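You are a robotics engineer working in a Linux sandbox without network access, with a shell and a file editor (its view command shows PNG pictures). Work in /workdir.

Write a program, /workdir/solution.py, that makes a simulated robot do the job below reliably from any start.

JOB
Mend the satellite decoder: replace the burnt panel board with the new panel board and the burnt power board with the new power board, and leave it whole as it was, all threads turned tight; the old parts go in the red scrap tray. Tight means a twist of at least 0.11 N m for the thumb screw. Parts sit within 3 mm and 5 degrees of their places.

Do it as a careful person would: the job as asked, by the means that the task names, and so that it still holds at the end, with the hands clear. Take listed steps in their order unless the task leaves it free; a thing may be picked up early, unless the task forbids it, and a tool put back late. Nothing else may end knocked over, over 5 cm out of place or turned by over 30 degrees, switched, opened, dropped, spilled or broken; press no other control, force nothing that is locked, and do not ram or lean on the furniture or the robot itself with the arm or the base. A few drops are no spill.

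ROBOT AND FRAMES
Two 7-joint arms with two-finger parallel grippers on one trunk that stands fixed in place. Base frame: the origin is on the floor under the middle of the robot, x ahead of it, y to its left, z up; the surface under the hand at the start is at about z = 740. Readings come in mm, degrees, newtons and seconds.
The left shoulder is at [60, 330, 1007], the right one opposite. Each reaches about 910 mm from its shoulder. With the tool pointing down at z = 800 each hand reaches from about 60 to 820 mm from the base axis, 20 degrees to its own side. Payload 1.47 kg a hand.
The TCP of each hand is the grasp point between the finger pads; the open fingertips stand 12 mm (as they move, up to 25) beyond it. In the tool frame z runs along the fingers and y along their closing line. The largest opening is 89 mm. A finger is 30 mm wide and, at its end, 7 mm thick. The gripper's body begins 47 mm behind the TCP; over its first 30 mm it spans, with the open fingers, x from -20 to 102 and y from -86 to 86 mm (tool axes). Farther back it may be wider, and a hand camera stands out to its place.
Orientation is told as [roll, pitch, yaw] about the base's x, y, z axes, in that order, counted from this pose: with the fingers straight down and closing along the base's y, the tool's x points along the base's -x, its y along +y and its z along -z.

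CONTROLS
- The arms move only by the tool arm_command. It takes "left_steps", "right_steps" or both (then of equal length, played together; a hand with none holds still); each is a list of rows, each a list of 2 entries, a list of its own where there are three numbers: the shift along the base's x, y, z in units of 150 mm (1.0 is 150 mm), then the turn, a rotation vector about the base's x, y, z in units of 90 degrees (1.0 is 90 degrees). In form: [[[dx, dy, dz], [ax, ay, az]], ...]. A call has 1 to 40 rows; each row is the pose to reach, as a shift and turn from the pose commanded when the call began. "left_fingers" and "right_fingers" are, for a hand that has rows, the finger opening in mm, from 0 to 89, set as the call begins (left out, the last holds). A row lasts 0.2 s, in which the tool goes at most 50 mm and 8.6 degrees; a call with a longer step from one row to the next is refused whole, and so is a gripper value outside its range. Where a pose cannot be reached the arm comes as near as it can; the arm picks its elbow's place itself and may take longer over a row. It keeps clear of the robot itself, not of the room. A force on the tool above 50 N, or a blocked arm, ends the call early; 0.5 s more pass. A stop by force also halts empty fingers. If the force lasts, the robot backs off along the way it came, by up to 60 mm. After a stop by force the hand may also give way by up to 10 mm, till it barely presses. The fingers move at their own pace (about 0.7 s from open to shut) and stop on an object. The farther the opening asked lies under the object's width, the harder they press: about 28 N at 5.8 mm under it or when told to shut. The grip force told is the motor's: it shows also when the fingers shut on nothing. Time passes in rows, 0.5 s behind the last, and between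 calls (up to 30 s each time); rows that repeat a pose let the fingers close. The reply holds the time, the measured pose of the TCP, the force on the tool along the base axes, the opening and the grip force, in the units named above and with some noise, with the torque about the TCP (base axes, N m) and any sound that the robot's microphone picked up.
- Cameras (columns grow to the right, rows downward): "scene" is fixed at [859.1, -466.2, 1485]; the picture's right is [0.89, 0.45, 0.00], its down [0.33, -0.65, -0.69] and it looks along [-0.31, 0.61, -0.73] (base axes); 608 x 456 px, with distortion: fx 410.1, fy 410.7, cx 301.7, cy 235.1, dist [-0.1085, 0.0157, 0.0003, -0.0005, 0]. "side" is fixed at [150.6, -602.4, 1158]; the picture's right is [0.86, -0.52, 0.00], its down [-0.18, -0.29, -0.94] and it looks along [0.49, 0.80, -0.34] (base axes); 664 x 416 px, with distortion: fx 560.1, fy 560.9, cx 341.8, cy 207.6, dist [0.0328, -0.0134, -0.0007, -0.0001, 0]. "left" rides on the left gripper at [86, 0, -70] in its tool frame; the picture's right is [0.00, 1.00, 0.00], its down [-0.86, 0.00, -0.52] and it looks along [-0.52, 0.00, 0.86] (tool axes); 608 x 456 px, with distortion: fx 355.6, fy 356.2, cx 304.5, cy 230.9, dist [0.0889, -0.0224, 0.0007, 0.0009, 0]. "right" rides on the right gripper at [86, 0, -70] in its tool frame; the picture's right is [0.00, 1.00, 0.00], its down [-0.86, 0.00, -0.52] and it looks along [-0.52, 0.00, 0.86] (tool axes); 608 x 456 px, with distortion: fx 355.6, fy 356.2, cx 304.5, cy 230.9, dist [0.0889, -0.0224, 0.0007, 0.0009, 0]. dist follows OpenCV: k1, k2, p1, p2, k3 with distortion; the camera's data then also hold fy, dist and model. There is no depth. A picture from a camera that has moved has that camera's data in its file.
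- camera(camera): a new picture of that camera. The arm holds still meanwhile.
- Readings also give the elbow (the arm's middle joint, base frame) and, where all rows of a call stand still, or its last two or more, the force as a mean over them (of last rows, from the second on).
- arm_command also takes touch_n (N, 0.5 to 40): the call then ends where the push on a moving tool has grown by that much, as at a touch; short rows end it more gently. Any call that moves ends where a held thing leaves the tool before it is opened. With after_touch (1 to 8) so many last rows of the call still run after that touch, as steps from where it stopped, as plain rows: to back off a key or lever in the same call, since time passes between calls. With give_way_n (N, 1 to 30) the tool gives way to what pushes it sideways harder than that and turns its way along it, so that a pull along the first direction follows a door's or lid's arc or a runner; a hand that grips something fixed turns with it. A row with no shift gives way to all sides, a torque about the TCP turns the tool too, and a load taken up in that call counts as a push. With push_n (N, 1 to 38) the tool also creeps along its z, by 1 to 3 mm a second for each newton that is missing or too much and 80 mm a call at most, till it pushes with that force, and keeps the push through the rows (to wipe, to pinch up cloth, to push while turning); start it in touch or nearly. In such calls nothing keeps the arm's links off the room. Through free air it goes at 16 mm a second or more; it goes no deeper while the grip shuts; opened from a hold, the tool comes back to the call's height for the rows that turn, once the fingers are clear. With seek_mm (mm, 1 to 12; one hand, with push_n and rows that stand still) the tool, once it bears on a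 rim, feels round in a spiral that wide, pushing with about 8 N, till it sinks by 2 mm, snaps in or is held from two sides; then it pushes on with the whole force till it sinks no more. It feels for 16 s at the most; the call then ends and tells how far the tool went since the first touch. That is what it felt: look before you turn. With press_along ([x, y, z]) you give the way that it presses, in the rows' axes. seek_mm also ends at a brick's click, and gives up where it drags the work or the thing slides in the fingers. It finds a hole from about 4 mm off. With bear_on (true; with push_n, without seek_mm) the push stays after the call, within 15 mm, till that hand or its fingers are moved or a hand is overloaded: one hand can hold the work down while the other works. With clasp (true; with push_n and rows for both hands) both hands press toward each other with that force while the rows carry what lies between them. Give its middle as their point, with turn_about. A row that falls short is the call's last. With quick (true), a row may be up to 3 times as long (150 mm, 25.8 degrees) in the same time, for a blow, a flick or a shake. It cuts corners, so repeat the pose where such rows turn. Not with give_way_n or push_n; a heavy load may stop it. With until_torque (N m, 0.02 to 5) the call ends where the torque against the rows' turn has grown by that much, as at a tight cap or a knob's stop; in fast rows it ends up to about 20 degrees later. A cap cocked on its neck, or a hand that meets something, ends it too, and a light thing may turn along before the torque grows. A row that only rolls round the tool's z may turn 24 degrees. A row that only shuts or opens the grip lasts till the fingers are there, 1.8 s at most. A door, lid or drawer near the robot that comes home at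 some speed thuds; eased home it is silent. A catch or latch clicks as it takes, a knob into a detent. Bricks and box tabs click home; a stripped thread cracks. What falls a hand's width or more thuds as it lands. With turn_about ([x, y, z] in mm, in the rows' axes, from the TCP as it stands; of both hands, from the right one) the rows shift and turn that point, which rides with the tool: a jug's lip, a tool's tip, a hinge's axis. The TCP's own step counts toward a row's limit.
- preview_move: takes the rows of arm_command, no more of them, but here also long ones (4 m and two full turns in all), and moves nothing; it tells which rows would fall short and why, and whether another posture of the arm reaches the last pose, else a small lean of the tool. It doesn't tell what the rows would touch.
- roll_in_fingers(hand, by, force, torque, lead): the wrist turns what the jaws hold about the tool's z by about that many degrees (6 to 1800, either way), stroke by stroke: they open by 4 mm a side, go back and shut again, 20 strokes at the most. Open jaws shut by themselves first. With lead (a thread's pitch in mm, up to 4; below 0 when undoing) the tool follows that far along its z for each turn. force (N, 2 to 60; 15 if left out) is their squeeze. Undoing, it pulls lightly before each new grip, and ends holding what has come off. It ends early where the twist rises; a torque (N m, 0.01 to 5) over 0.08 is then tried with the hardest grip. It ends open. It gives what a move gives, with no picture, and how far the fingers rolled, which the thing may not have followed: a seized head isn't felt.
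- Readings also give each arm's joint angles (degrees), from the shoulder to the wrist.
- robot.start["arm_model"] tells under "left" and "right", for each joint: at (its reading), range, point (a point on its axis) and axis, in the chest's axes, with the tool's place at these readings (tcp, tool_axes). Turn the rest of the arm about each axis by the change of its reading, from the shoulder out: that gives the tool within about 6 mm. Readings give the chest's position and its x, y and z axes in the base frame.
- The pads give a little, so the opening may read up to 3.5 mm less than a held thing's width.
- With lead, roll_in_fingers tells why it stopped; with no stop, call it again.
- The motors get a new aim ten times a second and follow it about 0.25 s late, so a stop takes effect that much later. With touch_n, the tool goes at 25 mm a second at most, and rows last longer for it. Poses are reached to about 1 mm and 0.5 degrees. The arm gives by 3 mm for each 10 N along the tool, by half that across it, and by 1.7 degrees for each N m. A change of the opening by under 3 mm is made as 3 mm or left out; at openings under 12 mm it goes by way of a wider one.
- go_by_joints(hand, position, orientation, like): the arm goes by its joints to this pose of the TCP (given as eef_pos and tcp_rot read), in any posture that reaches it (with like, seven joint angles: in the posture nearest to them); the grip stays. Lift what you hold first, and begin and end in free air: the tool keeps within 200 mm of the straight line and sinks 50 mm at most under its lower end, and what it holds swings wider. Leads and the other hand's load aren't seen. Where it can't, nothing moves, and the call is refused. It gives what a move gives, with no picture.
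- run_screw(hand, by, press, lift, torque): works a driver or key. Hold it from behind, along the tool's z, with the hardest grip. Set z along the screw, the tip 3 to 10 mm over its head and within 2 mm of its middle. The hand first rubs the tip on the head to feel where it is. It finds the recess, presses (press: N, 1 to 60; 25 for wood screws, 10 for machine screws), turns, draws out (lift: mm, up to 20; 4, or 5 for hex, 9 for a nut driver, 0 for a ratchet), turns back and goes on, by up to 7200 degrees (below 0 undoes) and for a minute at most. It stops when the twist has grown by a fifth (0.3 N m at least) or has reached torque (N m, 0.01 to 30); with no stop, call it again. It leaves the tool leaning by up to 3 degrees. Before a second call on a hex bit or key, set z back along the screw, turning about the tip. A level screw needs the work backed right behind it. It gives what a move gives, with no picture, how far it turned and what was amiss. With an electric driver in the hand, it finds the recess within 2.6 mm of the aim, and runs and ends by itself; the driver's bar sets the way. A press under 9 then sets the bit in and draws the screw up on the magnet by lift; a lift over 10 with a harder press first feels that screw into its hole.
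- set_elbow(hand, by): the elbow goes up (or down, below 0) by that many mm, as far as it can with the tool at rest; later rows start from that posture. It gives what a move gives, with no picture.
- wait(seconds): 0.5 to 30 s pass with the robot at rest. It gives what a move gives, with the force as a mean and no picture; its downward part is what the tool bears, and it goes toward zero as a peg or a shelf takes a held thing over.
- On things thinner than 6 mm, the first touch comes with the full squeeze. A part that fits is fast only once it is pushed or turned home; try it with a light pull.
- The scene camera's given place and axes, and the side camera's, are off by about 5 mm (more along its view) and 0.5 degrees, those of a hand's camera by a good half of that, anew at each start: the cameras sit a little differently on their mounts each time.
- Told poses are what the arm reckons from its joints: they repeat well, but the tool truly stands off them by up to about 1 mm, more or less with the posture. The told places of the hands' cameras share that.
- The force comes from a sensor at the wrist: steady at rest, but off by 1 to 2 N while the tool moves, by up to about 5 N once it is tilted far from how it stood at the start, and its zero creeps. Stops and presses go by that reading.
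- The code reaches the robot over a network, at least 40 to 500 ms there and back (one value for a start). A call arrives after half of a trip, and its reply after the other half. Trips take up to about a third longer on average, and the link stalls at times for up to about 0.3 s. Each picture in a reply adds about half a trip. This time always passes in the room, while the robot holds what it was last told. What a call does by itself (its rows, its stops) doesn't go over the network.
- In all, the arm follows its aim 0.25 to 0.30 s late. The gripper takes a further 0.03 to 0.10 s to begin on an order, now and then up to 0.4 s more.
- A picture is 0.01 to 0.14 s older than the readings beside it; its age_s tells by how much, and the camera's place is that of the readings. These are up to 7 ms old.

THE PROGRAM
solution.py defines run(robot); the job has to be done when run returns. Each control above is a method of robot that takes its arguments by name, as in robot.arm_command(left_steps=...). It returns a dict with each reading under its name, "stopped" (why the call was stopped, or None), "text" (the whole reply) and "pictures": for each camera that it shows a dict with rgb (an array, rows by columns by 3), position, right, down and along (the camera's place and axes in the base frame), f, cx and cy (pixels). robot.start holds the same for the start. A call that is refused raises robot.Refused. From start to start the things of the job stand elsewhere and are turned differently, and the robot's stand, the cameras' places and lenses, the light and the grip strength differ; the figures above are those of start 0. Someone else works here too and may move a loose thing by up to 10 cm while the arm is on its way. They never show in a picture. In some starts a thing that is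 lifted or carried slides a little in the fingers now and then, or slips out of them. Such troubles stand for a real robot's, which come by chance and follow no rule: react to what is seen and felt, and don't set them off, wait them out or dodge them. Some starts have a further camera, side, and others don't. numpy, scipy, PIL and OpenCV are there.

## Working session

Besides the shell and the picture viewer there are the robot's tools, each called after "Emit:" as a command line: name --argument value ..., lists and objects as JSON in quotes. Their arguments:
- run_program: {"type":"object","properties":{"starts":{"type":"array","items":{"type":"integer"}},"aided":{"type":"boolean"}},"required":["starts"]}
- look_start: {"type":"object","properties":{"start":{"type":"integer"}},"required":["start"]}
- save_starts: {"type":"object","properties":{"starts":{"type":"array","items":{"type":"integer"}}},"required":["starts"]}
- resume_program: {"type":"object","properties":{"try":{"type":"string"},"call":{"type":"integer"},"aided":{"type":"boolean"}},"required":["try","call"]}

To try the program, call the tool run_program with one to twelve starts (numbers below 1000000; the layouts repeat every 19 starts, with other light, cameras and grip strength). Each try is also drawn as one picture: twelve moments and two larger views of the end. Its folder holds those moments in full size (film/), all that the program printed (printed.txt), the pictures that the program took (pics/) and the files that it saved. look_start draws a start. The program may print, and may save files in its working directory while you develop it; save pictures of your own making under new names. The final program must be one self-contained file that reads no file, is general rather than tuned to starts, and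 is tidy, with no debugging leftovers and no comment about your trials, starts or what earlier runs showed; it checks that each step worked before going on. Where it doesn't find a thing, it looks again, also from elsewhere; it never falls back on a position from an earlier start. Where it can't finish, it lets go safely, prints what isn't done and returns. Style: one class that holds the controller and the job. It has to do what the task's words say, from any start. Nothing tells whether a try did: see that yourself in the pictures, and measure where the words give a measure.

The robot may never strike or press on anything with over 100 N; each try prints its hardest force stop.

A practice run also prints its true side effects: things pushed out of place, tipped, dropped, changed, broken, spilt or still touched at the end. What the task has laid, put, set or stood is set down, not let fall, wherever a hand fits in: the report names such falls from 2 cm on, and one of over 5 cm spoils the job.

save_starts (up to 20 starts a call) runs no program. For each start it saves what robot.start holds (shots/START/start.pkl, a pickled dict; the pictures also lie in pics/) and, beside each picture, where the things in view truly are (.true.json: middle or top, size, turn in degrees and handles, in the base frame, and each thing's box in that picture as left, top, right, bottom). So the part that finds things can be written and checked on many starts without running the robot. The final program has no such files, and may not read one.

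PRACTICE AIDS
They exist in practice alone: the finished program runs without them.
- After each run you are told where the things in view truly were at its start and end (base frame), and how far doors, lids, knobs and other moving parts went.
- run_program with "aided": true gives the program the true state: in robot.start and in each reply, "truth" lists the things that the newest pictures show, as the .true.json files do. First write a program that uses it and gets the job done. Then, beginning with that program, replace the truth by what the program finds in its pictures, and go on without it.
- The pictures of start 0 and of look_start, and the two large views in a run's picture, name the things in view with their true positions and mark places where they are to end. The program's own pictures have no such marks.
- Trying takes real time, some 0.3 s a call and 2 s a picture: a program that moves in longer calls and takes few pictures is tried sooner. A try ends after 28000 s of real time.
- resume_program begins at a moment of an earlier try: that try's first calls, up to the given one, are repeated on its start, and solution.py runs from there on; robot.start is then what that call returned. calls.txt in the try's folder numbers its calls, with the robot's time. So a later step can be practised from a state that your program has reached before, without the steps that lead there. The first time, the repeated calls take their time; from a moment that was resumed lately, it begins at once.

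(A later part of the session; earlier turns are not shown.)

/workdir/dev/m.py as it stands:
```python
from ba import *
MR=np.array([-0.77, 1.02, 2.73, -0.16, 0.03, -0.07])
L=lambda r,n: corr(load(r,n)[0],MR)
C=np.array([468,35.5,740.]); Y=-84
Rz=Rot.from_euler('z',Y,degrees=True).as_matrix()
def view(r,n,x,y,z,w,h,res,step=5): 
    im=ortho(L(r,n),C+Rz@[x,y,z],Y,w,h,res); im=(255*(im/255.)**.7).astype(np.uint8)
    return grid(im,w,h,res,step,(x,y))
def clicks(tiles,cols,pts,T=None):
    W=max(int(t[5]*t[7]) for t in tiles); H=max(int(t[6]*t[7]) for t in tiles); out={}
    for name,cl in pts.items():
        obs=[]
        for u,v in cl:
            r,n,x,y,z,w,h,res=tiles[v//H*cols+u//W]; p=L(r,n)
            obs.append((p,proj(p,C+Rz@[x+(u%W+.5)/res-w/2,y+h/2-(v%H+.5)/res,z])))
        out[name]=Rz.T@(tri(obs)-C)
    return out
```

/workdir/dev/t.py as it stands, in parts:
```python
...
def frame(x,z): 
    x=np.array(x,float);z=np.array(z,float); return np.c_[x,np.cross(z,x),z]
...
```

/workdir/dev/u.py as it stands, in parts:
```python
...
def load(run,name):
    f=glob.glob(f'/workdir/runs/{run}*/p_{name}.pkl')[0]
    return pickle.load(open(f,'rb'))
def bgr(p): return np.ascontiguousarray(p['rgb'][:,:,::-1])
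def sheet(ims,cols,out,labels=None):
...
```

```bash
cd /workdir; tail -11 runs/015_start13/log.txt | cut -c1-300; cd dev; python3 -c "
from u import *
ims=[];lab=[]
for s in (0,9,15):
  for k in ('s0','s3','s1','s2'):
    ims.append(cv2.resize(bgr(load('01[45]_start%d/../01[45]_start%d/.'%(s,s) if 0 else '01[45]_start%d'%s,k)[0]),None,fx=.75,fy=.75,interpolation=cv2.INTER_AREA)); lab.append(f'{s} {k}')
sheet(ims,4,'a',lab)"
```

```text
grip t 25.6 rt 37.4 right [379.6, -299.8, 849.5] [-0.1, 0.0, -10.1] F [0.0, -0.1, 0.0] T [0.02, -0.01, 0.0] w 60.0 0.1  []
goj t 30.0 rt 43.9 left [299.8, 49.7, 850.3] [-0.1, 0.2, 179.9] F [-0.1, 0.0, 0.1] T [-0.01, -0.02, 0.0] w 88.8 0.0  []
[44.7, -8.4, 4.9, 147.3, 0.7, 40.9, 48.9] [63.0, 320.1, 1304.2]
twist-150 t 32.0 rt 46.0 left [300.5, 50.5, 850.5] [-0.2, 0.2, 29.8] F [0.1, -0.1, 0.1] T [0.02, 0.02, 0.0] w 88.8 0.1  []
      [59.1, -8.5, -10.1, 147.4, -1.9, 40.9, -99.6]
[71.9, 328.1, 1304.1]
elbow t 32.9 rt 47.3 left [300.4, 50.4, 850.5] [-0.1, 0.2, 30.1] F [0.0, 0.2, 0.2] T [-0.02, 0.0, 0.0] w 88.8 0.1  ['left hand out of reach, approached as far as the arm can: row 1']
[59.1, -8.5, -10.0, 147.4, -1.9, 40.9, -99.3] [71.9, 328.1, 1304.1]
 t 33.9 rt 48.4 left [300.8, 50.3, 790.1] [0.0, 0.2, 30.1] F [-0.1, 0.2, 0.0] T [-0.03, -0.02, 0.0] w 88.8 0.0  []
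goj t 37.6 rt 52.0 left [300.6, 50.2, 790.3] [-0.1, 0.1, -179.8] F [0.0, -0.2, 0.2] T [0.04, 0.0, 0.01] w 88.8 0.0  []
real 51.981598138809204 1798089741.9567976
```

View /workdir/v/a.png

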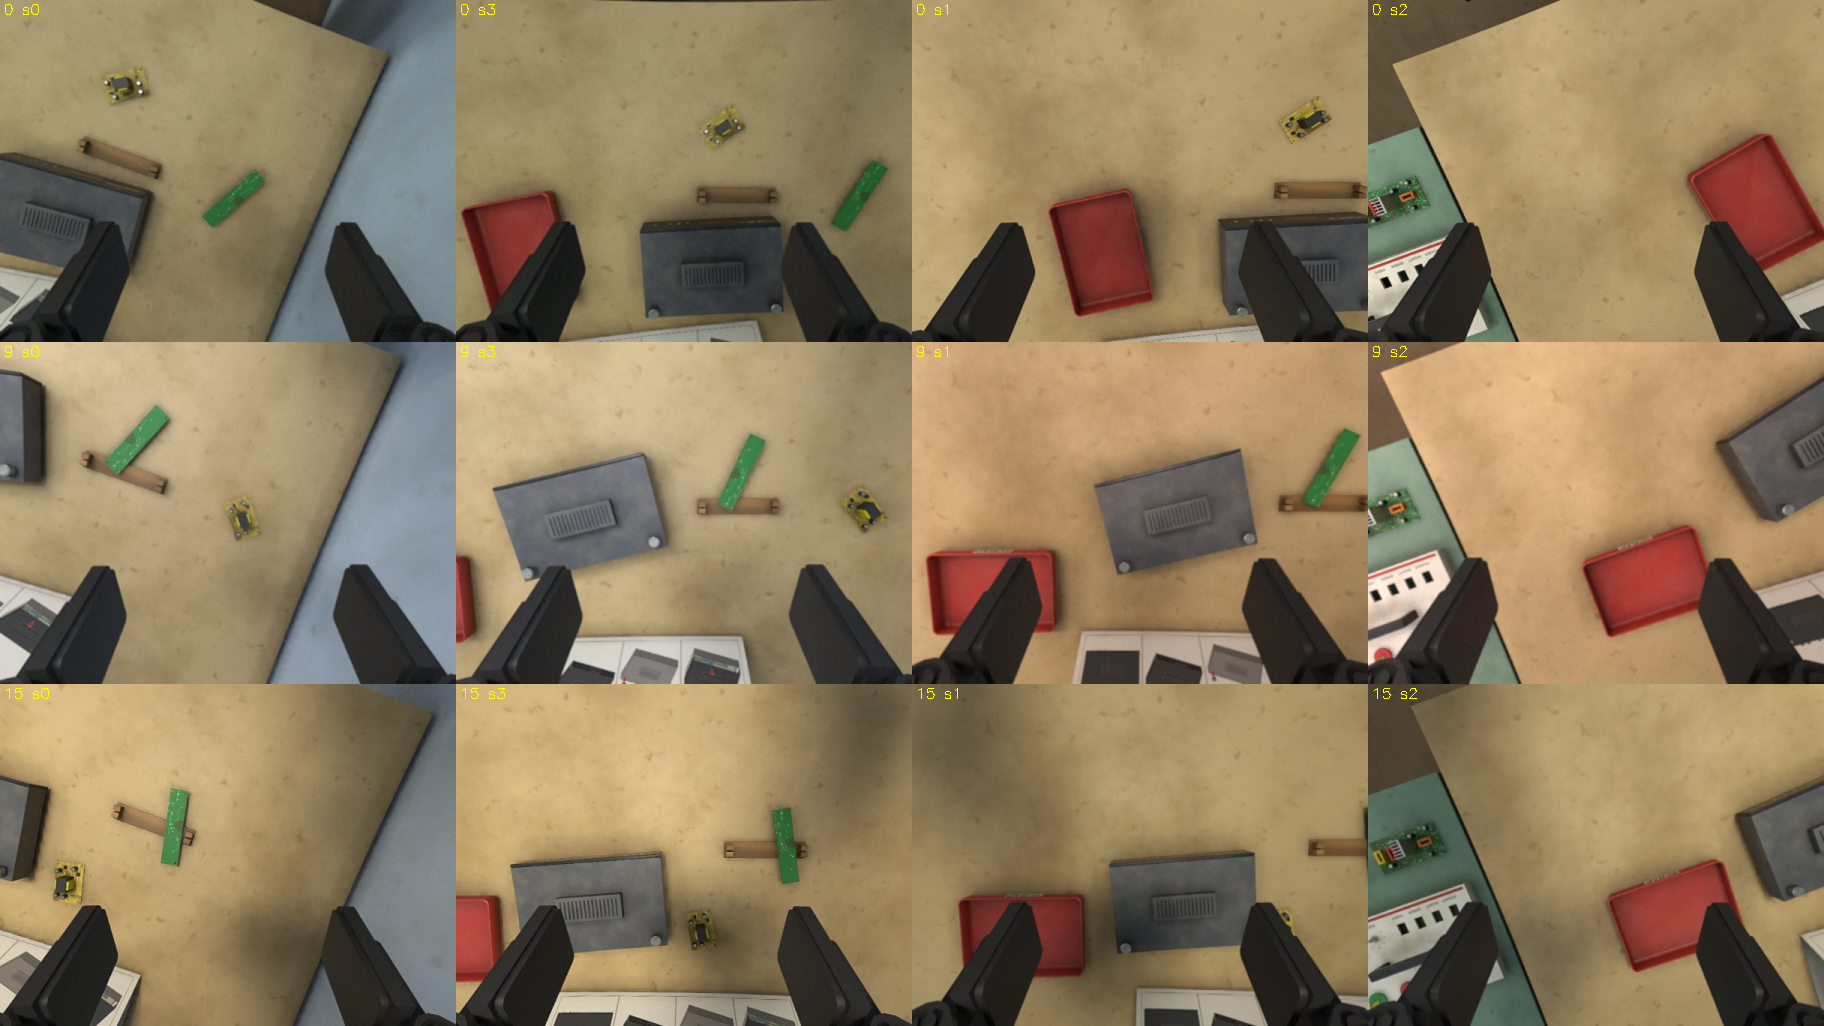

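```bash
cd /workdir/dev; python3 -c "
from m import *
import m
p=load('015_start13','f0')[0]; print({k:v for k,v in p.items() if k!='rgb'})
a=view('011','c4',0,0,59,130,60,7,10)
b=view('003','a',0,0,59,130,60,7,10) if 0 else view('011','c5',0,0,59,130,60,7,10)
ims=[bgr(load('015_start13',f'f{f}')[0])[230:] for f in (0,12,24,40,60)]+[bgr(load('015_start13','s1')[0])[230:]]
ims=[(255*(i/255.)**.6).astype(np.uint8) for i in ims]
S=np.vstack([np.hstack(ims[:3]),np.hstack(ims[3:])])
T=np.hstack([a,b]); T=np.pad(T,((0,0),(0,S.shape[1]-T.shape[1]),(0,0)))
cv2.imwrite('../v/a.png',np.vstack([T,S]))"; cat ba.py | head -20
```

```text
{'position': array([ 295.2, -283.9,  920.1]), 'right': array([ 0.1771,  0.9842, -0.002 ]), 'down': array([ 0.8427, -0.1506,  0.5169]), 'along': array([ 0.5085, -0.0932, -0.8561]), 'f': 355.6, 'cx': 304.5, 'cy': 230.9, 'fy': 356.2, 'dist': array([ 0.0889, -0.0224,  0.0007,  0.0009,  0.    ]), 'model': 'radial', 'age_s': 0.03}
from u import *
from scipy.spatial.transform import Rotation as Rot
from scipy.optimize import least_squares
def corr(p,m):
    M=np.c_[p['right'],p['down'],p['along']]; q=dict(p)
    q['position']=p['position']+M@m[:3]; M=M@Rot.from_rotvec(m[3:],degrees=True).as_matrix()
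    q['right'],q['down'],q['along']=M.T; return q
if __name__=='__main__':
  sift=cv2.SIFT_create(contrastThreshold=0.015); P=[];pairs=[]
  for run,names in (('007',['all','hd_a','pin_a','pin_b','hd_b','all2','all3','all4']),('005',['all','plug_top','plug_a','plug_b','panel_b','pow_c','pow_top','panel_f'])):
    ps=[load(run,n)[0] for n in names]; F=[]
    for p in ps:
        C=np.array([468,35,752.]); im=ortho(p,C,0,400,400,3); k,d=sift.detectAndCompute(cv2.cvtColor(im,cv2.COLOR_BGR2GRAY),None)
        uv=np.array([a.pt for a in k])-0.25; X=C+np.c_[(uv[:,0]+.5)/3-200,200-(uv[:,1]+.5)/3,0*uv[:,0]]; F.append((X,proj(p,X),d))
    for i in range(len(ps)):
        for j in range(i):
            m=[a for a,b in cv2.BFMatcher().knnMatch(F[i][2],F[j][2],k=2) if a.distance<.7*b.distance and np.linalg.norm(F[i][0][a.queryIdx]-F[j][0][a.trainIdx])<25]
            if len(m)>8: pairs.append((len(P)+i,len(P)+j,F[i][1][[a.queryIdx for a in m]],F[j][1][[a.trainIdx for a in m]]))
    P+=ps
  def res(m):
```

View /workdir/v/a.png

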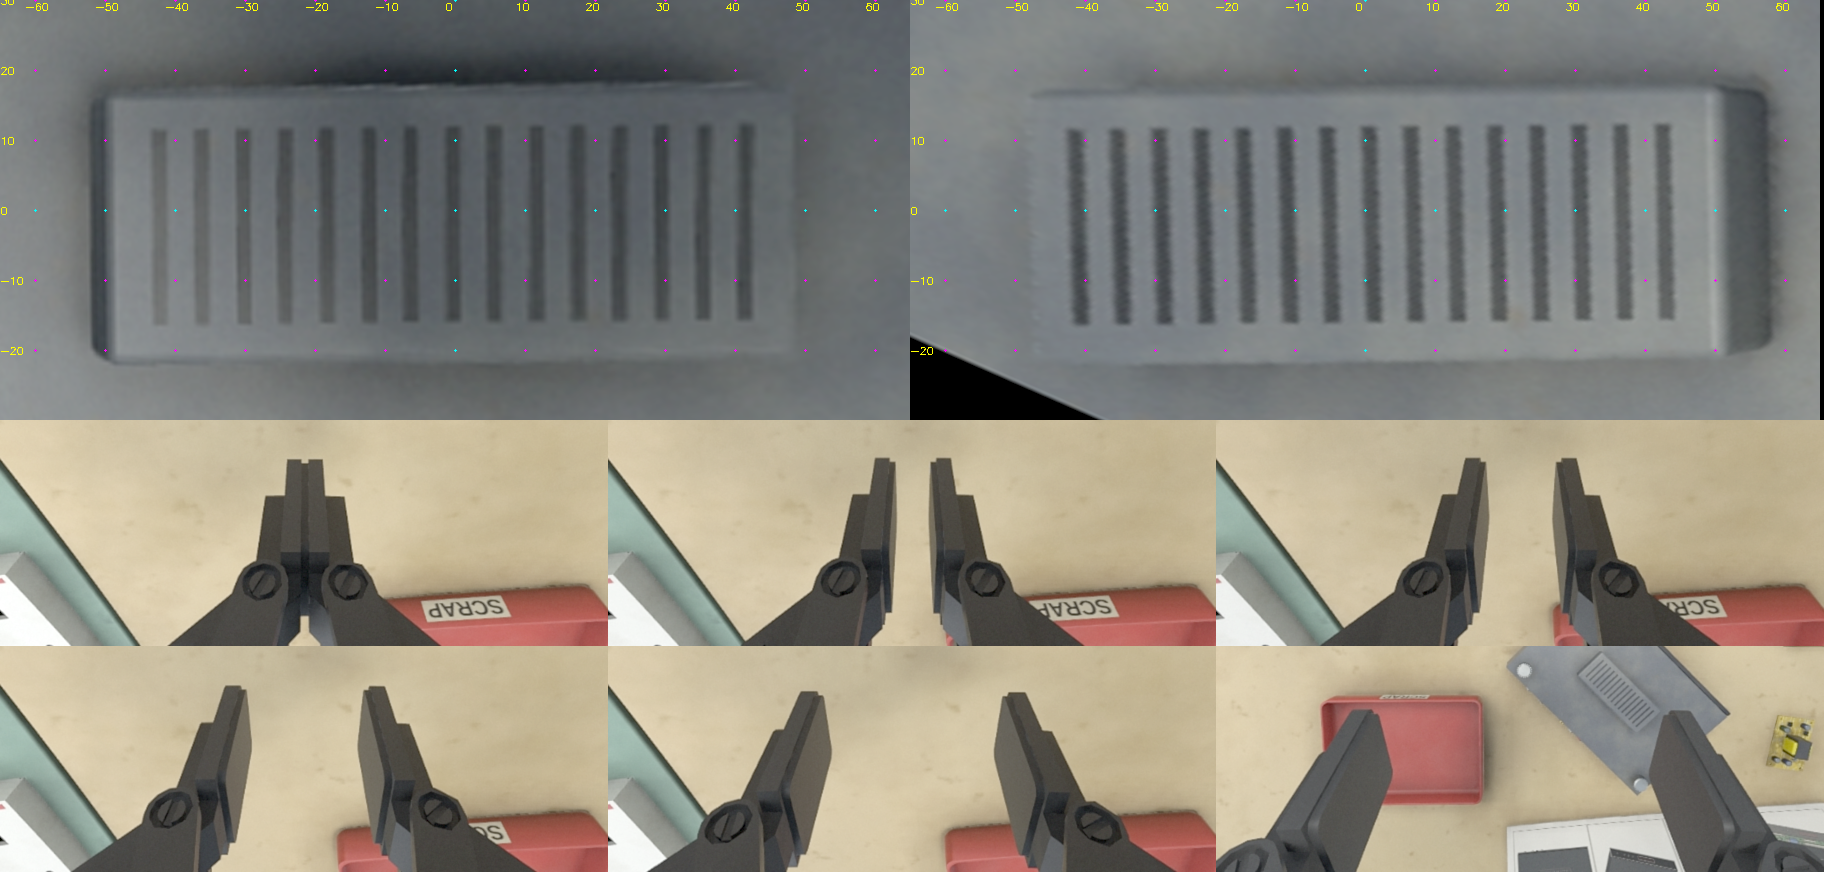

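```bash
mkdir -p /workdir/src; cd /workdir
cat > src/a_head.py <<'EOF'
"""Mend the satellite decoder: open it, change its two burnt boards and close it again.

Lengths are in mm, angles in degrees, forces in newtons. A pose is a 4 x 4 matrix.
"""
from itertools import product
from types import SimpleNamespace

import cv2
import numpy as np
from scipy import ndimage
from scipy.spatial.transform import Rotation

TABLE = 740.0
HANDS = ("left", "right")
OTHER = {"left": "right", "right": "left"}


# ---------------------------------------------------------------- poses

def shift(x=0.0, y=0.0, z=0.0):
    pose = np.eye(4)
    pose[:3, 3] = x, y, z
    return pose


def turn(x=0.0, y=0.0, z=0.0):
    """The turn by a rotation vector."""
    pose = np.eye(4)
    pose[:3, :3] = cv2.Rodrigues(np.radians([x, y, z]).astype(float))[0]
    return pose


def turn_of(pose):
    return Rotation.from_matrix(pose[:3, :3]).as_rotvec(degrees=True)


def yaw_of(pose):
    return np.degrees(np.arctan2(pose[1, 0], pose[0, 0]))


def wrap(angle):
    return (angle + 180) % 360 - 180


def apply(pose, points):
    return np.asarray(points, float) @ pose[:3, :3].T + pose[:3, 3]


def unit(vectors):
    return vectors / np.linalg.norm(vectors, axis=-1, keepdims=True)


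def on_table(x, y, yaw):
    return shift(x, y, TABLE) @ turn(z=yaw)


inverse = np.linalg.inv
length = np.linalg.norm
DOWN = turn(y=180)


# ---------------------------------------------------------------- the parts

# Colour of each surface, and how sure it is to be brighter (+) or darker (-) than its neighbours.
# "any" hides what is behind it and is not measured itself.
PAINTS = {
    "table": ((196, 172, 120), 0.1),
    "grey": ((86, 88, 90), 0.0),
    "green": ((45, 110, 50), 0.0),
    "yellow": ((170, 140, 45), 0.0),
    "blue": ((45, 70, 140), 0.0),
    "red": ((165, 50, 42), 0.0),
    "white": ((190, 188, 180), 0.3),
    "dark": ((40, 40, 40), -0.5),
    "slot": ((40, 41, 42), -0.5),
    "any": ((90, 90, 90), 0.0),
}
PAINT = {name: index for index, name in enumerate(PAINTS)}


def shape(*boxes):
    """A body made of boxes (paint, x0, x1, y0, y1, z0, z1), with points along its edges."""
    low = np.array([np.minimum(box[1::2], box[2::2]) for box in boxes], float)
    high = np.array([np.maximum(box[1::2], box[2::2]) for box in boxes], float)
    paint = np.array([PAINT[box[0]] for box in boxes])
    corners = np.array([list(product(*zip(a, b))) for a, b in zip(low, high)])
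    points, ways = [np.zeros((0, 3))], [np.zeros((0, 3))]
    for k, axis in product(np.flatnonzero(paint != PAINT["any"]), range(3)):
        size = high[k, axis] - low[k, axis]
        count = int(min(size / 2.5, 2.2 * size ** 0.5))
        way = np.tile(np.eye(3)[axis], (count, 1))
        for corner in corners[k][corners[k][:, axis] == low[k, axis]]:
            points.append(corner + way * ((np.arange(count) + 0.5) * size / max(count, 1))[:, None])
            ways.append(way)
    return SimpleNamespace(boxes=boxes, low=low, high=high, paint=paint, corners=corners,
                           points=np.vstack(points), ways=np.vstack(ways))


def both_sides(paint, x0, x1, *rest):
    return (paint, x0, x1, *rest), (paint, -x0, -x1, *rest)


# The decoder's frame: the origin lies on the table under the vent, y points to the screws' side.
SHELL = (("grey", -109.7, 109.7, -71, 69.7, 3, 5),
         *both_sides("grey", 108.5, 109.7, -71, 69.7, 3, 22),
         ("grey", -109.7, 109.7, 67.3, 69.7, 3, 44),
         ("grey", -113.8, 113.8, -75.2, -71.2, 4, 46.5),
         ("any", -118, 118, -79, 74, 0, 9),
         ("any", -95, 95, 70, 81, 9, 34))
BASE = shape(*SHELL,
             *both_sides("any", 91, 105, 52, 66, 5, 45),
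             *both_sides("any", 56, 66.5, -51, -41, 5, 28.6),
             ("grey", -108, 108, -71, 67, 5, 9.2),
             ("green", -3.5, 91.5, -30.5, 54.5, 9.2, 9.6),
             ("white", 28, 72, 24, 50, 19.2, 19.6),
             ("white", 27.6, 52.4, -26.4, -15.6, 9.6, 30.4))
COVER = shape(("grey", -114, 114, -70, 74, 45, 47),
              *both_sides("grey", 112, 114, -70, 74, 10, 47),
              ("grey", -50, 50, -20, 20, 47, 59),
              *[("slot", x - 1, x + 1, -14, 14, 59, 59.1) for x in range(-42, 43, 6)],
              *both_sides("any", 88, 108, 49, 69, 47, 66))
DECODER = shape(*SHELL, *COVER.boxes)
PANEL = shape(("green", -62.5, 62.5, -0.8, 0.8, -14, 14),
              ("white", -30, 6, -7.8, -0.8, -8, 8),
              ("any", 9, 52, -7, -0.8, -6, 6))
POWER = shape(("yellow", -35, 35, -22.5, 22.5, 0, 1.6),
              ("dark", -12, 12, -8, 8, 1.6, 23.6),
              ("any", -8.5, 8.5, -11.5, 11.5, 4, 21),
              *[("any", x - 4, x + 4, y - 4, y + 4, 1.6, 13.6)
                for x, y in ((-26, 9.3), (-19.2, -15.2), (23.5, -3), (22.3, -15.7))])
PLUG = shape(("blue", -12, 12, -6, 6, 9, 20.6),
             ("blue", -12, 12, -30, -6, 17.6, 20.6),
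             ("blue", -12, 12, -30, -18, 12.6, 20.6),
             ("any", -10, 10, -1.5, 1.5, 0, 9))
TRAY = shape(("red", -100, 100, -70, 70, 0, 28))
EOF
cat > src/b_vision.py <<'EOF'


# ---------------------------------------------------------------- seeing

def gripper_boxes(opening):
    """Corners of the fingers and of the gripper's body in the tool frame, with a little to spare."""
    tip, inner = 24.3 - 12.3 * (opening / 89) ** 3, opening / 2 - 1
    boxes = [("any", -24, 104, -opening / 2 - 46, opening / 2 + 46, -130, -45)]
    for side in (1, -1):
        boxes += [("any", -17, 17, side * inner, side * (inner + 8), tip - 42, tip + 1),
                  ("any", -17, 17, side * inner, side * (inner + 14), tip - 42, tip - 14),
                  ("any", -19, 19, side * inner, side * (inner + 22), tip - 60, tip - 34),
                  ("any", -19, 19, side * inner, side * (inner + 36), tip - 75, tip - 48)]
    return shape(*boxes).corners


def project(view, points):
    """Pixels and depths of points in the base frame."""
    local = apply(inverse(view.eye), points)
    depth = np.maximum(local[..., 2], 1.0)
    x, y = local[..., 0] / depth, local[..., 1] / depth
    k1, k2, p1, p2, k3 = view.dist
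    r = np.minimum(x * x + y * y, 1.5)
    gain = 1 + r * (k1 + r * (k2 + r * k3))
    bent = np.stack([x * gain + 2 * p1 * x * y + p2 * (r + 2 * x * x),
                     y * gain + p1 * (r + 2 * y * y) + 2 * p2 * x * y], -1)
    return np.clip(bent * view.focal + view.centre, -9999, 9999), depth


def sample(image, pixels):
    return cv2.remap(image, pixels.astype(np.float32), None, cv2.INTER_LINEAR)


def cast(origin, targets, things):
    """The paint that each ray meets first, and where (1 is at its target)."""
    nearest, paint = np.full(len(targets), np.inf), np.full(len(targets), PAINT["table"])
    for thing in things:
        back = inverse(thing.pose)
        start = apply(back, origin)[..., None, :]
        way = apply(back, targets)[:, None] - start + 1e-9
        a, b = (thing.shape.low - start) / way, (thing.shape.high - start) / way
        enter, leave = np.minimum(a, b).max(2), np.maximum(a, b).min(2)
        enter[(enter > leave) | (enter < 0)] = np.inf
        closer = enter.min(1) < nearest
        nearest[closer] = enter.min(1)[closer]
        paint[closer] = thing.shape.paint[enter.argmin(1)][closer]
    return paint, nearest


def outline(view, thing, things):
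    """Points of a thing's edges at which the view shows one paint next to another."""
    eye = view.eye[:3, 3]
    points = apply(thing.pose, thing.shape.points)
    ways = thing.shape.ways @ thing.pose[:3, :3].T
    pixels, depth = project(view, points)
    keep = sample(view.open, pixels[None])[0] > 0.99
    keep &= np.abs(np.sum(ways * unit(points - eye), 1)) < 0.97
    keep &= cast(eye, points, things)[1] > 1 - 0.3 / depth
    points, ways, depth = points[keep], ways[keep], depth[keep]
    across = unit(np.cross(ways, points - eye))
    step = across * (depth / view.focal[0])[:, None]
    far_a, a, b, far_b = (cast(eye, points + k * step, things)[0] for k in (1.5, 0.1, -0.1, -1.5))
    keep = (a != b) & (a == far_a) & (b == far_b) & (a != PAINT["any"]) & (b != PAINT["any"])
    tone = np.array([unit(np.array(colour, float)) + bright / 3 ** 0.5 for colour, bright in PAINTS.values()])
    back = inverse(thing.pose)
    return SimpleNamespace(points=apply(back, points[keep]), ways=ways[keep] @ back[:3, :3].T,
                           across=across[keep] @ back[:3, :3].T, contrast=unit(tone[a[keep]] - tone[b[keep]]),
                           fine=(a[keep] == PAINT["slot"]) | (b[keep] == PAINT["slot"]))


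def edge_gaps(view, pose, edges, reach):
    """How many pixels each edge lies beside its place, how that changes per mm, and which were found."""
    points = apply(pose, edges.points)
    pixels, depth = project(view, points)
    slopes = np.stack([project(view, points + 0.01 * axis)[0] - pixels for axis in np.eye(3)], 1) / 0.01
    along = unit(np.einsum("ni,nij->nj", edges.ways @ pose[:3, :3].T, slopes) + 1e-9)
    normal = along[:, ::-1] * (1, -1)
    normal *= np.sign(np.einsum("ni,nij,nj->n", edges.across @ pose[:3, :3].T, slopes, normal))[:, None]
    span = np.maximum(reach * view.focal[0] / depth, 3.0)
    steps = np.linspace(-1.4, 1.4, 43)
    line = pixels[:, None] + steps[:, None] * (span[:, None] * normal)[:, None]
    colours = sum(sample(view.image, line + k * along[:, None]) for k in (-2, -1, 0, 1, 2)) / 5
    rise = 7.5 * ndimage.gaussian_filter1d(np.einsum("nsc,nc->ns", colours, edges.contrast), 3, order=1)
    rise *= sample(view.open, line) > 0.99
    before, here, after = rise[:, 5:-7], rise[:, 6:-6], rise[:, 7:-5]
    peaks = here * (here > before) * (here >= after) * (before != 0) * (after != 0)
    best = np.arange(len(points)), (peaks * (1 - 0.5 * steps[6:-6] ** 2)).argmax(1)
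    between = 0.5 * (after[best] - before[best]) / np.maximum(2 * here[best] - before[best] - after[best], 1e-6)
    gaps = (steps[6:-6][best[1]] + np.clip(between, -1, 1) * (steps[1] - steps[0])) * span
    found = (peaks[best] > 2.5) & (~edges.fine | (reach < 3))
    return gaps, np.einsum("nij,nj->ni", slopes, normal), found, span


def leverage(frame, points, slopes):
    """Pixels per mm and per degree when the points move with a frame, along and about its axes."""
    slopes = slopes @ frame[:3, :3]
    return np.hstack([slopes, np.radians(np.cross(apply(inverse(frame), points), slopes))])


def fit(views, things, reaches=(9, 6, 4, 2.5, 1.5, 1, 1), mount_slack=1e-4):
    """Move things and cameras, each within its slack, till the things' edges lie on the pictures'.

    Sets pose and score (the share of its edges that was found) of each thing and returns the
    correction of the mount that all the views have in common.
    """
    movers = [*things, *views]
    slack = np.concatenate([mover.slack for mover in movers] + [np.broadcast_to(mount_slack, 6)])
    moved, mount, edges = np.zeros(len(slack)), np.eye(4), {}
    for stage, reach in enumerate(reaches):
        rows, gaps, spans = [np.zeros((0, len(slack)))], [[]], [[]]
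        hits = [[] for _ in things]
        for (v, view), (t, thing) in product(enumerate(views, len(things)), enumerate(things)):
            if stage % 3 == 0:
                edges[v, t] = outline(view, thing, things)
            if not len(edges[v, t].points):
                continue
            gap, slopes, found, span = edge_gaps(view, thing.pose, edges[v, t], reach)
            hits[t] += list((found & (np.abs(gap) < 1.2))[~edges[v, t].fine])
            points = apply(thing.pose, edges[v, t].points[found])
            row = np.zeros((len(points), len(slack)))
            row[:, 6 * t:6 * t + 6] = leverage(thing.pose, points, slopes[found])
            row[:, 6 * v:6 * v + 6] = row[:, -6:] = -leverage(view.eye, points, slopes[found])
            rows.append(row)
            gaps.append(gap[found])
            spans.append(span[found])
        rows, gaps, spans = np.vstack(rows), np.concatenate(gaps), np.concatenate(spans)
        change = np.zeros(len(slack))
        for width in (1, 0.5, 0.25, 0.15, 0.12):
            weighted = rows.T / (1 + ((gaps - rows @ change) / (width * spans)) ** 2) ** 2
            change = np.linalg.solve(weighted @ rows + np.diag(slack ** -2.0), weighted @ gaps - moved / slack ** 2)
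        moved += change
        steps = [shift(*part[:3]) @ turn(*part[3:]) for part in change.reshape(-1, 6)]
        mount = mount @ steps[-1]
        for thing, step, hit in zip(things, steps, hits):
            thing.pose, thing.score = thing.pose @ step, sum(hit) / max(len(hit), 12)
        for view, step in zip(views, steps[len(things):]):
            view.eye = view.eye @ steps[-1] @ step
    return mount
EOF
cat > dev/vt.py <<'EOF'
import sys,pickle,glob,time
exec(open('/workdir/src/a_head.py').read()+open('/workdir/src/b_vision.py').read())
from u import load,sheet
np.set_printoptions(precision=2,suppress=True,linewidth=170)
MOUNT=np.eye(4); MOUNT[:3,3]=86.3,0,-70; a=np.radians(31.1); MOUNT[:3,:3]=np.c_[[0,1,0],[-np.cos(a),0,-np.sin(a)],[-np.sin(a),0,np.cos(a)]]
MR=shift(-0.77,1.02,2.73)@turn(-0.16,0.03,-0.07)
def gains_of(rgbs):
    px=np.concatenate([cv2.blur(r,(5,5))[::6,::6].reshape(-1,3) for r in rgbs]).astype(float)+1
    ok=(px[:,0]>1.15*px[:,2])&(px[:,0]<1.6*px[:,1])&(px[:,0]>.95*px[:,1])&(px.max(1)<250); px=px[ok]; px=px[px[:,1]>=np.median(px[:,1])]
    g=np.array(PAINTS['table'][0])/np.median(px/px[:,1:2],0); return g/g[1]
def mk(p,opening,corr=np.eye(4),gains=None,slack=(1e-3,)*6):
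    eye=np.eye(4); eye[:3,:3]=Rotation.from_matrix(np.c_[p['right'],p['down'],p['along']]).as_matrix(); eye[:3,3]=p['position']
    tool=eye@inverse(MOUNT)
    if gains is None: gains=gains_of([p['rgb']])
    v=SimpleNamespace(image=(p['rgb']*gains).astype(np.float32),eye=eye@corr,focal=np.array([p['f'],p['fy']]),centre=np.array([p['cx'],p['cy']]),dist=p['dist'],slack=slack,tool=tool)
    m=np.ones(p['rgb'].shape[:2],np.uint8)
    for c in gripper_boxes(opening)[1:]:
        cv2.fillConvexPoly(m,cv2.convexHull(project(v,apply(tool,c))[0].astype(np.int32)),0)
    v.open=cv2.erode(m,np.ones((9,9))).astype(np.float32)
    return v
def thing(s,pose,slack=(20,20,2,.3,.3,10)): return SimpleNamespace(shape=s,pose=pose,slack=slack)
def draw(v,things,k=1,reach=1):
    im=(255*(np.clip(v.image[:,:,::-1],0,255)/255)**.75*(.6+.4*v.open[...,None])).astype(np.uint8); im=cv2.resize(im,None,fx=k,fy=k,interpolation=cv2.INTER_CUBIC)
    for t in things:
        e=outline(v,t,things)
        if not len(e.points): continue
        g,_,f,_=edge_gaps(v,t.pose,e,reach); px=project(v,apply(t.pose,e.points))[0]
        for q,gg,ff in zip(px,g,f): cv2.circle(im,tuple(np.round((q+.5)*k-.5).astype(int).tolist()),1,(0,0,255) if not ff else (0,255,0) if abs(gg)<.5 else (0,255,255) if abs(gg)<1.2 else (255,0,255),-1)
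    return im
def desc(P): return f"{P[:3,3]} yaw {yaw_of(P):.2f} tilt {turn_of(turn(z=-yaw_of(P))@P)[:2]}"
def edge_report(views,t,things):
    R={}
    for i,v in enumerate(views):
        e=outline(v,t,things)
        if not len(e.points): continue
        g,s,f,_=edge_gaps(v,t.pose,e,1.5); s=s@t.pose[:3,:3]
        for p,w,gg,ss,ff,fine in zip(e.points,e.ways,g,s,f,e.fine):
            if not ff or fine: continue
            ax=np.abs(w).argmax(); key=tuple('*' if j==ax else round(float(p[j]),1) for j in range(3))
            R.setdefault(key,{}).setdefault(i,[]).append((gg,ss))
    for key,d in R.items():
        out=[];A=[];b=[]
        for i,l in d.items():
            if len(l)<4: continue
            ss=np.mean([x[1] for x in l],0); ss[key.index('*')]=0; gg=np.median([x[0] for x in l]); j=1 if key[0]=='*' else 0; n=length(ss)*np.sign(ss[j])
            out.append(f'{i}:{gg/n:+.2f}'); A.append(ss/n); b.append(gg/n)
        if out: A=np.array(A); print(key,np.linalg.solve(A.T@A+np.diag([.02,.02,.15]),A.T@np.array(b)),' '.join(out))
EOF
cat > dev/t1.py <<'EOF'
from vt import *
names=['all','hd_a','pin_a','pin_b','hd_b','all2','all3','all4']
ps=[load('007',n)[0] for n in names]; G=gains_of([p['rgb'] for p in ps]); print(G)
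V=[mk(p,89,gains=G,slack=(.3,.3,.3,.03,.03,.03)) for p in ps]
t=thing(BASE,on_table(468,38,-82)); t0=time.time()
m=fit(V,[t],mount_slack=(3,3,3,.3,.3,.3)); print(time.time()-t0,desc(t.pose),t.score,m[:3,3],turn_of(m))
edge_report(V,t,[t])
for p,n in zip(ps,names):
    v=mk(p,89,m,G); s=thing(BASE,on_table(468,38,-82)); fit([v],[s]); print(n,desc(s.pose),s.score)
sheet([draw(v,[t]) for v in V[:6]],3,'a')
EOF
cd dev; python3 t1.py
```

```text
[1.03 1.   0.93]
0.2668440341949463 [465.92  36.02 741.29] yaw -83.58 tilt [-0.09  0.11] 0.8457238680827278 [-0.73  1.46  2.36] [-0.14  0.03 -0.06]
('*', 69.7, 44.0) [ 0.    0.25 -0.33] 0:-0.16 5:+0.18 7:+0.19
('*', -71.2, 46.5) [0.   0.39 0.02] 0:+0.38
(-113.8, -75.2, '*') [ 0.32 -0.07  0.  ] 0:+0.08 3:+0.26 5:+0.30
(113.8, -75.2, '*') [-0.32 -0.14  0.  ] 0:-0.01 7:-0.23
('*', -30.5, 9.2) [ 0.   -0.03 -0.82] 0:-0.73 1:-0.07 2:+0.03 4:+0.09
('*', 54.5, 9.6) [ 0.    0.09 -0.25] 0:-0.33 1:+0.21 2:-0.06 3:-0.05 4:-0.08 5:+0.13 7:-0.01
(-3.5, '*', 9.6) [ 0.06  0.   -0.07] 0:+0.10 1:+0.06 6:+0.01 7:+0.12
(91.5, '*', 9.6) [ 0.02  0.   -0.18] 0:-0.08 1:-0.02 2:+0.04 3:-0.13 4:+0.03 5:-0.40 6:+0.00
('*', 24.0, 19.2) [ 0.    0.32 -0.1 ] 0:-0.02 1:+0.55 2:+0.30 3:+0.21 4:+0.24 5:+0.29 7:+0.32
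('*', 50.0, 19.6) [ 0.   -0.35 -0.1 ] 0:-0.54 1:+0.03 3:-0.49 4:-0.41 5:-0.27 7:-0.42
(28.0, '*', 19.2) [ 0.6   0.   -0.11] 0:+0.43 3:+0.43 4:+0.69 5:+0.12 6:+0.77
(28.0, '*', 19.6) [0.42 0.   0.13] 0:+0.38 1:+0.09 6:+0.72 7:+0.41
(72.0, '*', 19.6) [-0.26  0.    0.16] 0:-0.22 1:-0.18 2:-0.01 3:+0.04 4:+0.08 5:-0.35 6:-0.34
('*', -26.4, 9.6) [0.   0.39 0.09] 0:+0.50 1:+0.23 2:+0.27 4:+0.59
('*', -15.6, 30.4) [ 0.   -0.31 -0.22] 0:-0.53 1:-0.21 2:-0.29 4:-0.41
(27.6, '*', 9.6) [0.54 0.   0.01] 0:+0.54
(52.4, '*', 30.4) [-0.23  0.   -0.2 ] 0:-0.24 1:-0.32 2:-0.22 3:-0.32 4:-0.28 5:-0.45 6:-0.19
(27.6, -15.6, '*') [ 0.35 -0.66  0.  ] 0:+0.58 2:+0.52 4:+0.50 7:+1.12
(52.4, -26.4, '*') [-0.15  0.68  0.  ] 0:-0.47 2:-0.62 4:-0.94 7:-0.52
('*', -75.2, 46.5) [ 0.   -0.21 -0.05] 2:-0.08 3:-0.16 4:-0.18 5:-0.22 6:-0.08 7:-0.32
(113.8, -71.2, '*') [-0.73  0.36  0.  ] 1:+0.13 4:+0.36 5:+0.12 6:-0.52
(27.6, '*', 30.4) [ 0.22  0.   -0.24] 1:+0.16 7:+0.41
(-113.8, -71.2, '*') [0.5 0.4 0. ] 2:-0.20 6:+0.29 7:-0.22
('*', -30.5, 9.6) [ 0.    0.06 -0.01] 2:-0.00 3:+0.07 4:+0.09 5:+0.14 6:+0.05 7:+0.01
(-3.5, '*', 9.2) [-0.05  0.   -1.16] 2:-0.14 3:-0.97 4:-0.06 5:-0.96
(-109.7, 69.7, '*') [ 0.35 -0.13  0.  ] 3:+0.06 5:+0.86 6:+0.11
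('*', -26.4, 30.4) [0.   0.44 0.11] 3:+0.45 5:+0.45 6:+0.26 7:+0.43
('*', -15.6, 9.6) [ 0.   -1.01  0.68] 3:-0.39 5:-0.98 6:-1.36 7:-1.64
(27.6, -26.4, '*') [1.4  0.15 0.  ] 3:+0.24 5:+0.38 6:+1.43
(52.4, -15.6, '*') [ 1.1  -0.69  0.  ] 3:-0.53 5:-0.77 6:+0.87
(109.7, '*', 22.0) [1.22 0.   0.18] 4:+1.21 5:+0.78
('*', 24.0, 19.6) [0.   0.23 0.16] 5:+0.26 6:+0.09 7:+0.28
(109.7, 69.7, '*') [ 0.02 -0.19  0.  ] 6:-0.15 7:-0.08
('*', 54.5, 9.2) [ 0.    0.08 -0.  ] 6:+0.08
('*', 50.0, 19.2) [ 0.   -1.09  0.06] 6:-1.06
(-109.7, '*', 22.0) [-1.15  0.    0.16] 7:-0.95
(91.5, '*', 9.2) [ 0.51  0.   -0.02] 7:+0.51
(72.0, '*', 19.2) [-0.32  0.    0.01] 7:-0.32
(52.4, '*', 9.6) [-0.47  0.    0.02] 7:-0.46
all [465.89  35.66 739.95] yaw -83.59 tilt [ 0.03 -0.01] 0.9054726368159204
hd_a [466.    35.84 741.09] yaw -83.64 tilt [ 0.22 -0.09] 0.8641304347826086
pin_a [465.83  36.6  741.33] yaw -83.60 tilt [ 0.07 -0.05] 0.8478260869565217
pin_b [466.11  35.75 740.95] yaw -83.46 tilt [-0.    0.06] 0.7136752136752137
hd_b [465.73  36.15 741.71] yaw -83.49 tilt [-0.12 -0.09] 0.6796536796536796
all2 [465.91  35.94 741.42] yaw -83.49 tilt [-0.03 -0.01] 0.8791208791208791
all3 [465.9   35.89 741.02] yaw -83.55 tilt [-0.14  0.03] 0.8189655172413793
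all4 [466.07  36.23 742.28] yaw -83.63 tilt [-0.1   0.21] 0.9040590405904059
```

View /workdir/v/a.png

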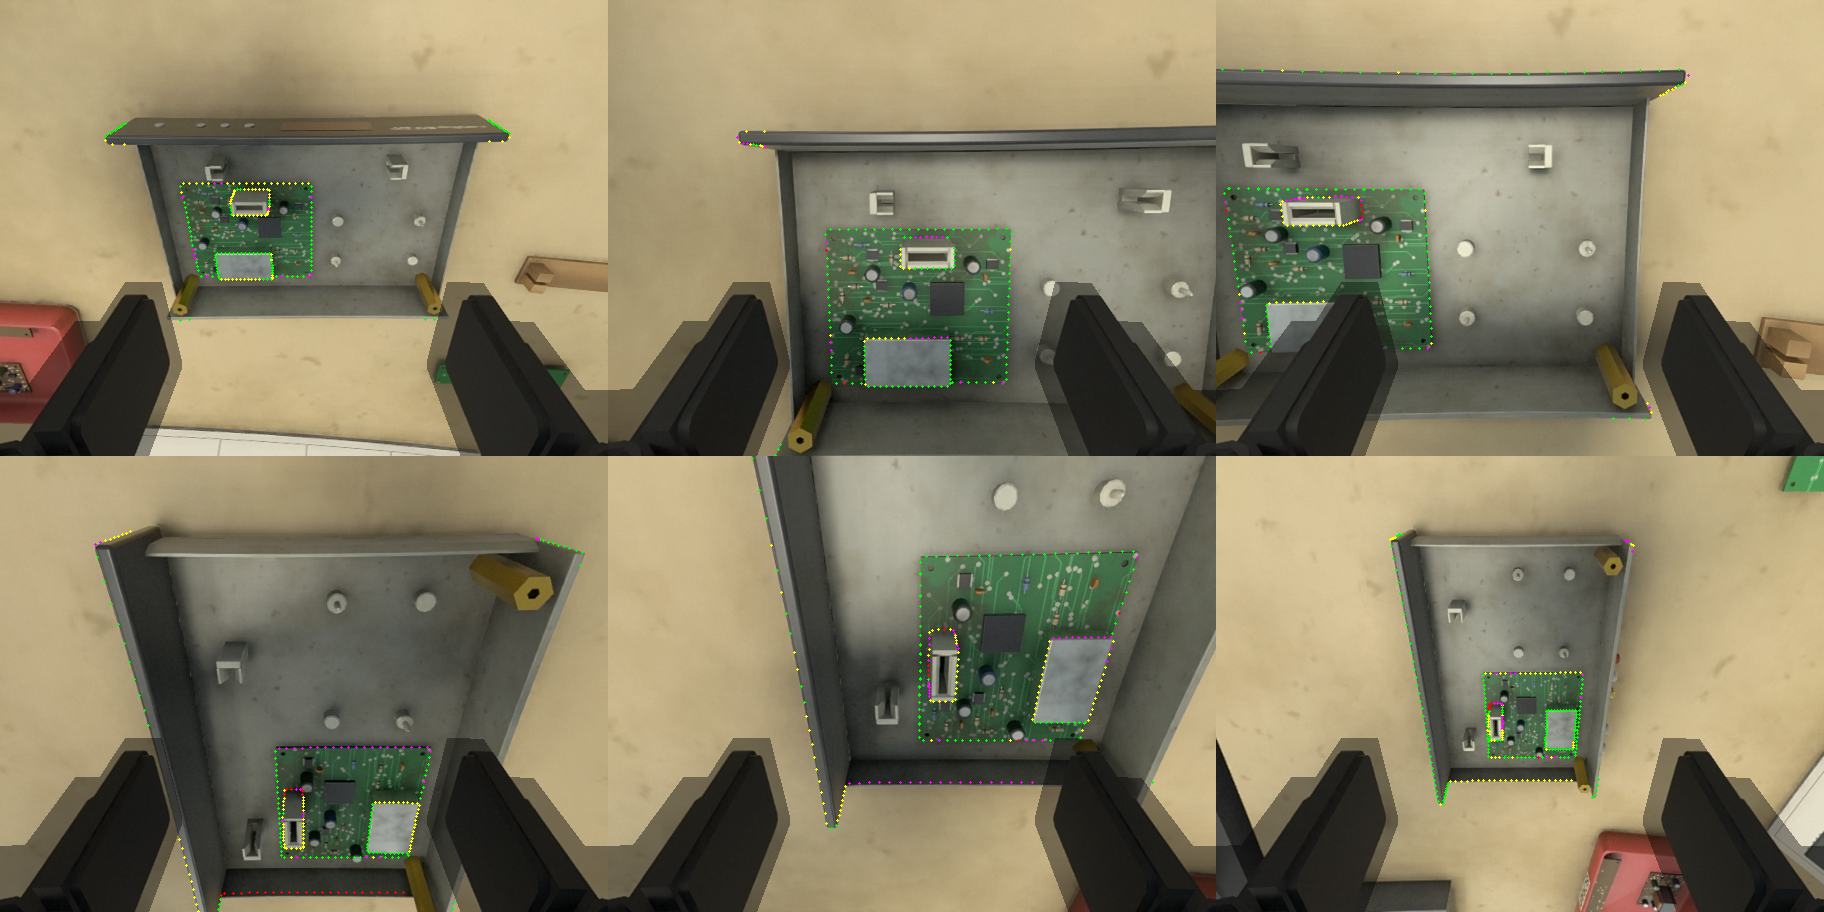

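```bash
cd /workdir; python3 - <<'EOF'
s=open('src/a_head.py').read()
a=s.index('SHELL = ('); b=s.index('COVER = shape')
s=s[:a]+'''SHELL = (("grey", -109.7, 109.7, -71, 69.7, 3, 5),
         *both_sides("grey", 108, 110, -71, 69.7, 3, 24),
         ("grey", -109.7, 109.7, 67.3, 69.8, 3, 44.4),
         ("grey", -113.6, 113.6, -75.3, -70.9, 4, 47),
         ("any", -118, 118, -79, 74, 0, 4.9))
BASE = shape(*SHELL,
             *both_sides("any", 91, 105, 52, 66, 5, 45),
             *both_sides("any", 56, 66.5, -51, -41, 5, 29),
             ("green", -3.5, 91.5, -30.5, 54.5, 8.6, 10.1),
             ("white", 28.3, 71.7, 24.3, 49.7, 20.1, 20.2),
             ("white", 27.9, 52.1, -26, -16, 30.7, 30.8))
'''+s[b:]
open('src/a_head.py','w').write(s)
EOF
cd dev; python3 t1.py | grep -v "'\*')" ; cat > t2.py <<'EOF'
from vt import *
print('CLOSED')
L=[('011','c4',60),('011','c5',30),('012','l3',60)]
G=np.array([1.03,1,.93])
for f in sorted(glob.glob('../runs/003*/p_*.pkl')): print(f[-8:],end=' ')
ims=[]
for s in range(19):
    try: p=load('01[45]_start%d/.'%s if 0 else '01[45]_start%d'%s,'dec')[0]
    except: continue
EOF
grep -n "def load" u.py; sed -i "s#glob.glob(f'/workdir/runs/{run}\*/p_{name}.pkl')\[0\]#(glob.glob(f'/workdir/runs/{run}/p_{name}.pkl') or glob.glob(f'/workdir/runs/{run}_*/p_{name}.pkl'))[0]#" u.py; head -4 u.py
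```

```text
[1.03 1.   0.93]
0.2351834774017334 [465.92  35.98 740.78] yaw -83.60 tilt [-0.05  0.07] 0.914161220043573 [-0.65  1.24  2.24] [-0.21  0.02 -0.07]
(110.0, '*', 24.0) [-2.54  0.    2.09] 0:-1.57 3:+0.92 4:-0.08 5:-0.10 6:-1.70
(-110.0, '*', 24.0) [2.25 0.   1.35] 0:+1.66 6:+1.71 7:+0.01
('*', 69.8, 44.4) [ 0.    0.86 -0.86] 0:+0.01 2:-0.00 3:+0.00 4:+0.04 5:+1.15 7:+0.35
('*', -70.9, 47.0) [0.   0.21 0.01] 0:+0.21
('*', -30.5, 8.6) [ 0.    0.05 -0.22] 0:-0.13 1:+0.00 2:+0.08 4:+0.09
('*', 54.5, 10.1) [ 0.   0.1 -0.2] 0:-0.13 1:+0.04 2:-0.05 3:-0.00 4:-0.03 5:+0.14 7:+0.04
(-3.5, '*', 10.1) [0.04 0.   0.05] 0:+0.05 1:+0.16 6:-0.02 7:-0.07
(91.5, '*', 10.1) [-0.04  0.    0.01] 0:-0.07 1:-0.02 2:-0.04 3:-0.00 4:-0.01 5:-0.03 6:-0.01
('*', 24.3, 20.1) [ 0.   -0.03 -0.22] 0:-0.30 1:-0.05 2:-0.09 3:-0.11 4:-0.11 5:-0.06 6:+0.05 7:+0.03
('*', 24.3, 20.2) [ 0.   -0.03 -0.3 ] 0:-0.35 1:-0.09 2:-0.12 3:-0.14 4:-0.14 5:-0.06 6:+0.10 7:+0.01
('*', 49.7, 20.1) [ 0.   -0.17  0.22] 0:-0.09 5:+0.04 6:-0.39 7:-0.09
('*', 49.7, 20.2) [ 0.   -0.17  0.17] 0:-0.16 1:+0.06 4:-0.12 5:+0.03 6:-0.35 7:-0.11
(28.3, '*', 20.1) [ 0.06  0.   -0.01] 0:+0.06 1:-0.16 3:-0.02 4:+0.08 5:-0.05 6:+0.39 7:+0.01
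(28.3, '*', 20.2) [ 0.06  0.   -0.05] 0:+0.04 1:-0.15 4:+0.03 5:-0.11 6:+0.38 7:+0.06
(71.7, '*', 20.1) [0.02 0.   0.15] 0:+0.06 1:+0.11 5:+0.20 6:-0.09 7:-0.02
(71.7, '*', 20.2) [0.01 0.   0.16] 0:+0.04 1:+0.10 2:+0.07 3:+0.20 4:+0.17 5:+0.14 6:-0.12 7:+0.01
('*', -26.0, 30.7) [0.   0.07 0.12] 0:+0.01 1:+0.21 2:+0.15 3:+0.06 4:+0.08 5:-0.01 6:-0.05 7:+0.03
('*', -26.0, 30.8) [0.   0.07 0.04] 0:-0.03 1:+0.19 2:+0.13 3:+0.07 4:+0.07 5:+0.00 6:+0.01 7:+0.04
('*', -16.0, 30.7) [ 0.    0.15 -0.21] 0:+0.09 1:+0.10 2:+0.11 3:+0.09 4:+0.04 5:+0.26 6:+0.33 7:+0.08
('*', -16.0, 30.8) [ 0.    0.15 -0.29] 0:+0.04 1:+0.07 2:+0.10 3:+0.10 4:+0.03 5:+0.27 6:+0.39 7:+0.09
(27.9, '*', 30.7) [-0.11  0.   -0.12] 0:-0.24 1:-0.06 2:-0.06 3:-0.13 4:-0.15 5:-0.30 6:+0.03 7:-0.07
(27.9, '*', 30.8) [-0.12  0.   -0.27] 0:-0.26 1:-0.05 5:-0.36 6:+0.02 7:-0.02
(52.1, '*', 30.7) [0.07 0.   0.26] 0:+0.12 1:+0.04 5:+0.29 7:-0.03
(52.1, '*', 30.8) [0.04 0.   0.06] 0:+0.10 1:+0.04 2:-0.02 3:+0.07 4:-0.04 5:+0.23 7:+0.00
('*', -75.3, 47.0) [ 0.   -0.22 -0.09] 1:-0.19 2:-0.09 3:-0.15 4:-0.19 5:-0.24 6:-0.03 7:-0.28
(-3.5, '*', 8.6) [-0.02  0.   -0.18] 2:-0.04 3:-0.19 4:-0.04 5:-0.10
('*', -30.5, 10.1) [ 0.    0.05 -0.16] 3:+0.06 4:+0.07 5:+0.06 6:+0.19 7:+0.03
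('*', 67.3, 44.4) [ 0.   -0.06  0.  ] 6:-0.06
('*', 54.5, 8.6) [ 0.   -0.06  0.  ] 6:-0.06
(91.5, '*', 8.6) [ 0.16  0.   -0.  ] 7:+0.16
all [465.83  35.71 740.14] yaw -83.64 tilt [-0.07  0.06] 0.8193146417445483
hd_a [465.94  35.87 741.31] yaw -83.60 tilt [-0.05  0.01] 0.9549180327868853
pin_a [465.89  36.24 740.77] yaw -83.59 tilt [-0.03  0.06] 0.9639175257731959
pin_b [466.12  35.93 740.69] yaw -83.58 tilt [-0.07  0.04] 0.8816326530612245
hd_b [465.85  35.97 740.86] yaw -83.61 tilt [-0.06  0.12] 0.9735849056603774
all2 [465.97  36.47 741.21] yaw -83.63 tilt [0.01 0.11] 0.9046242774566474
all3 [465.67  35.85 740.55] yaw -83.67 tilt [-0.08  0.09] 0.8738738738738738
all4 [466.08  35.92 741.31] yaw -83.62 tilt [-0.05 -0.  ] 0.9566473988439307
2:def load(run,name):
45:def loadpic(f):
import cv2,numpy as np,pickle,glob,json,os
def load(run,name):
    f=(glob.glob(f'/workdir/runs/{run}/p_{name}.pkl') or glob.glob(f'/workdir/runs/{run}_*/p_{name}.pkl'))[0]
    return pickle.load(open(f,'rb'))
```

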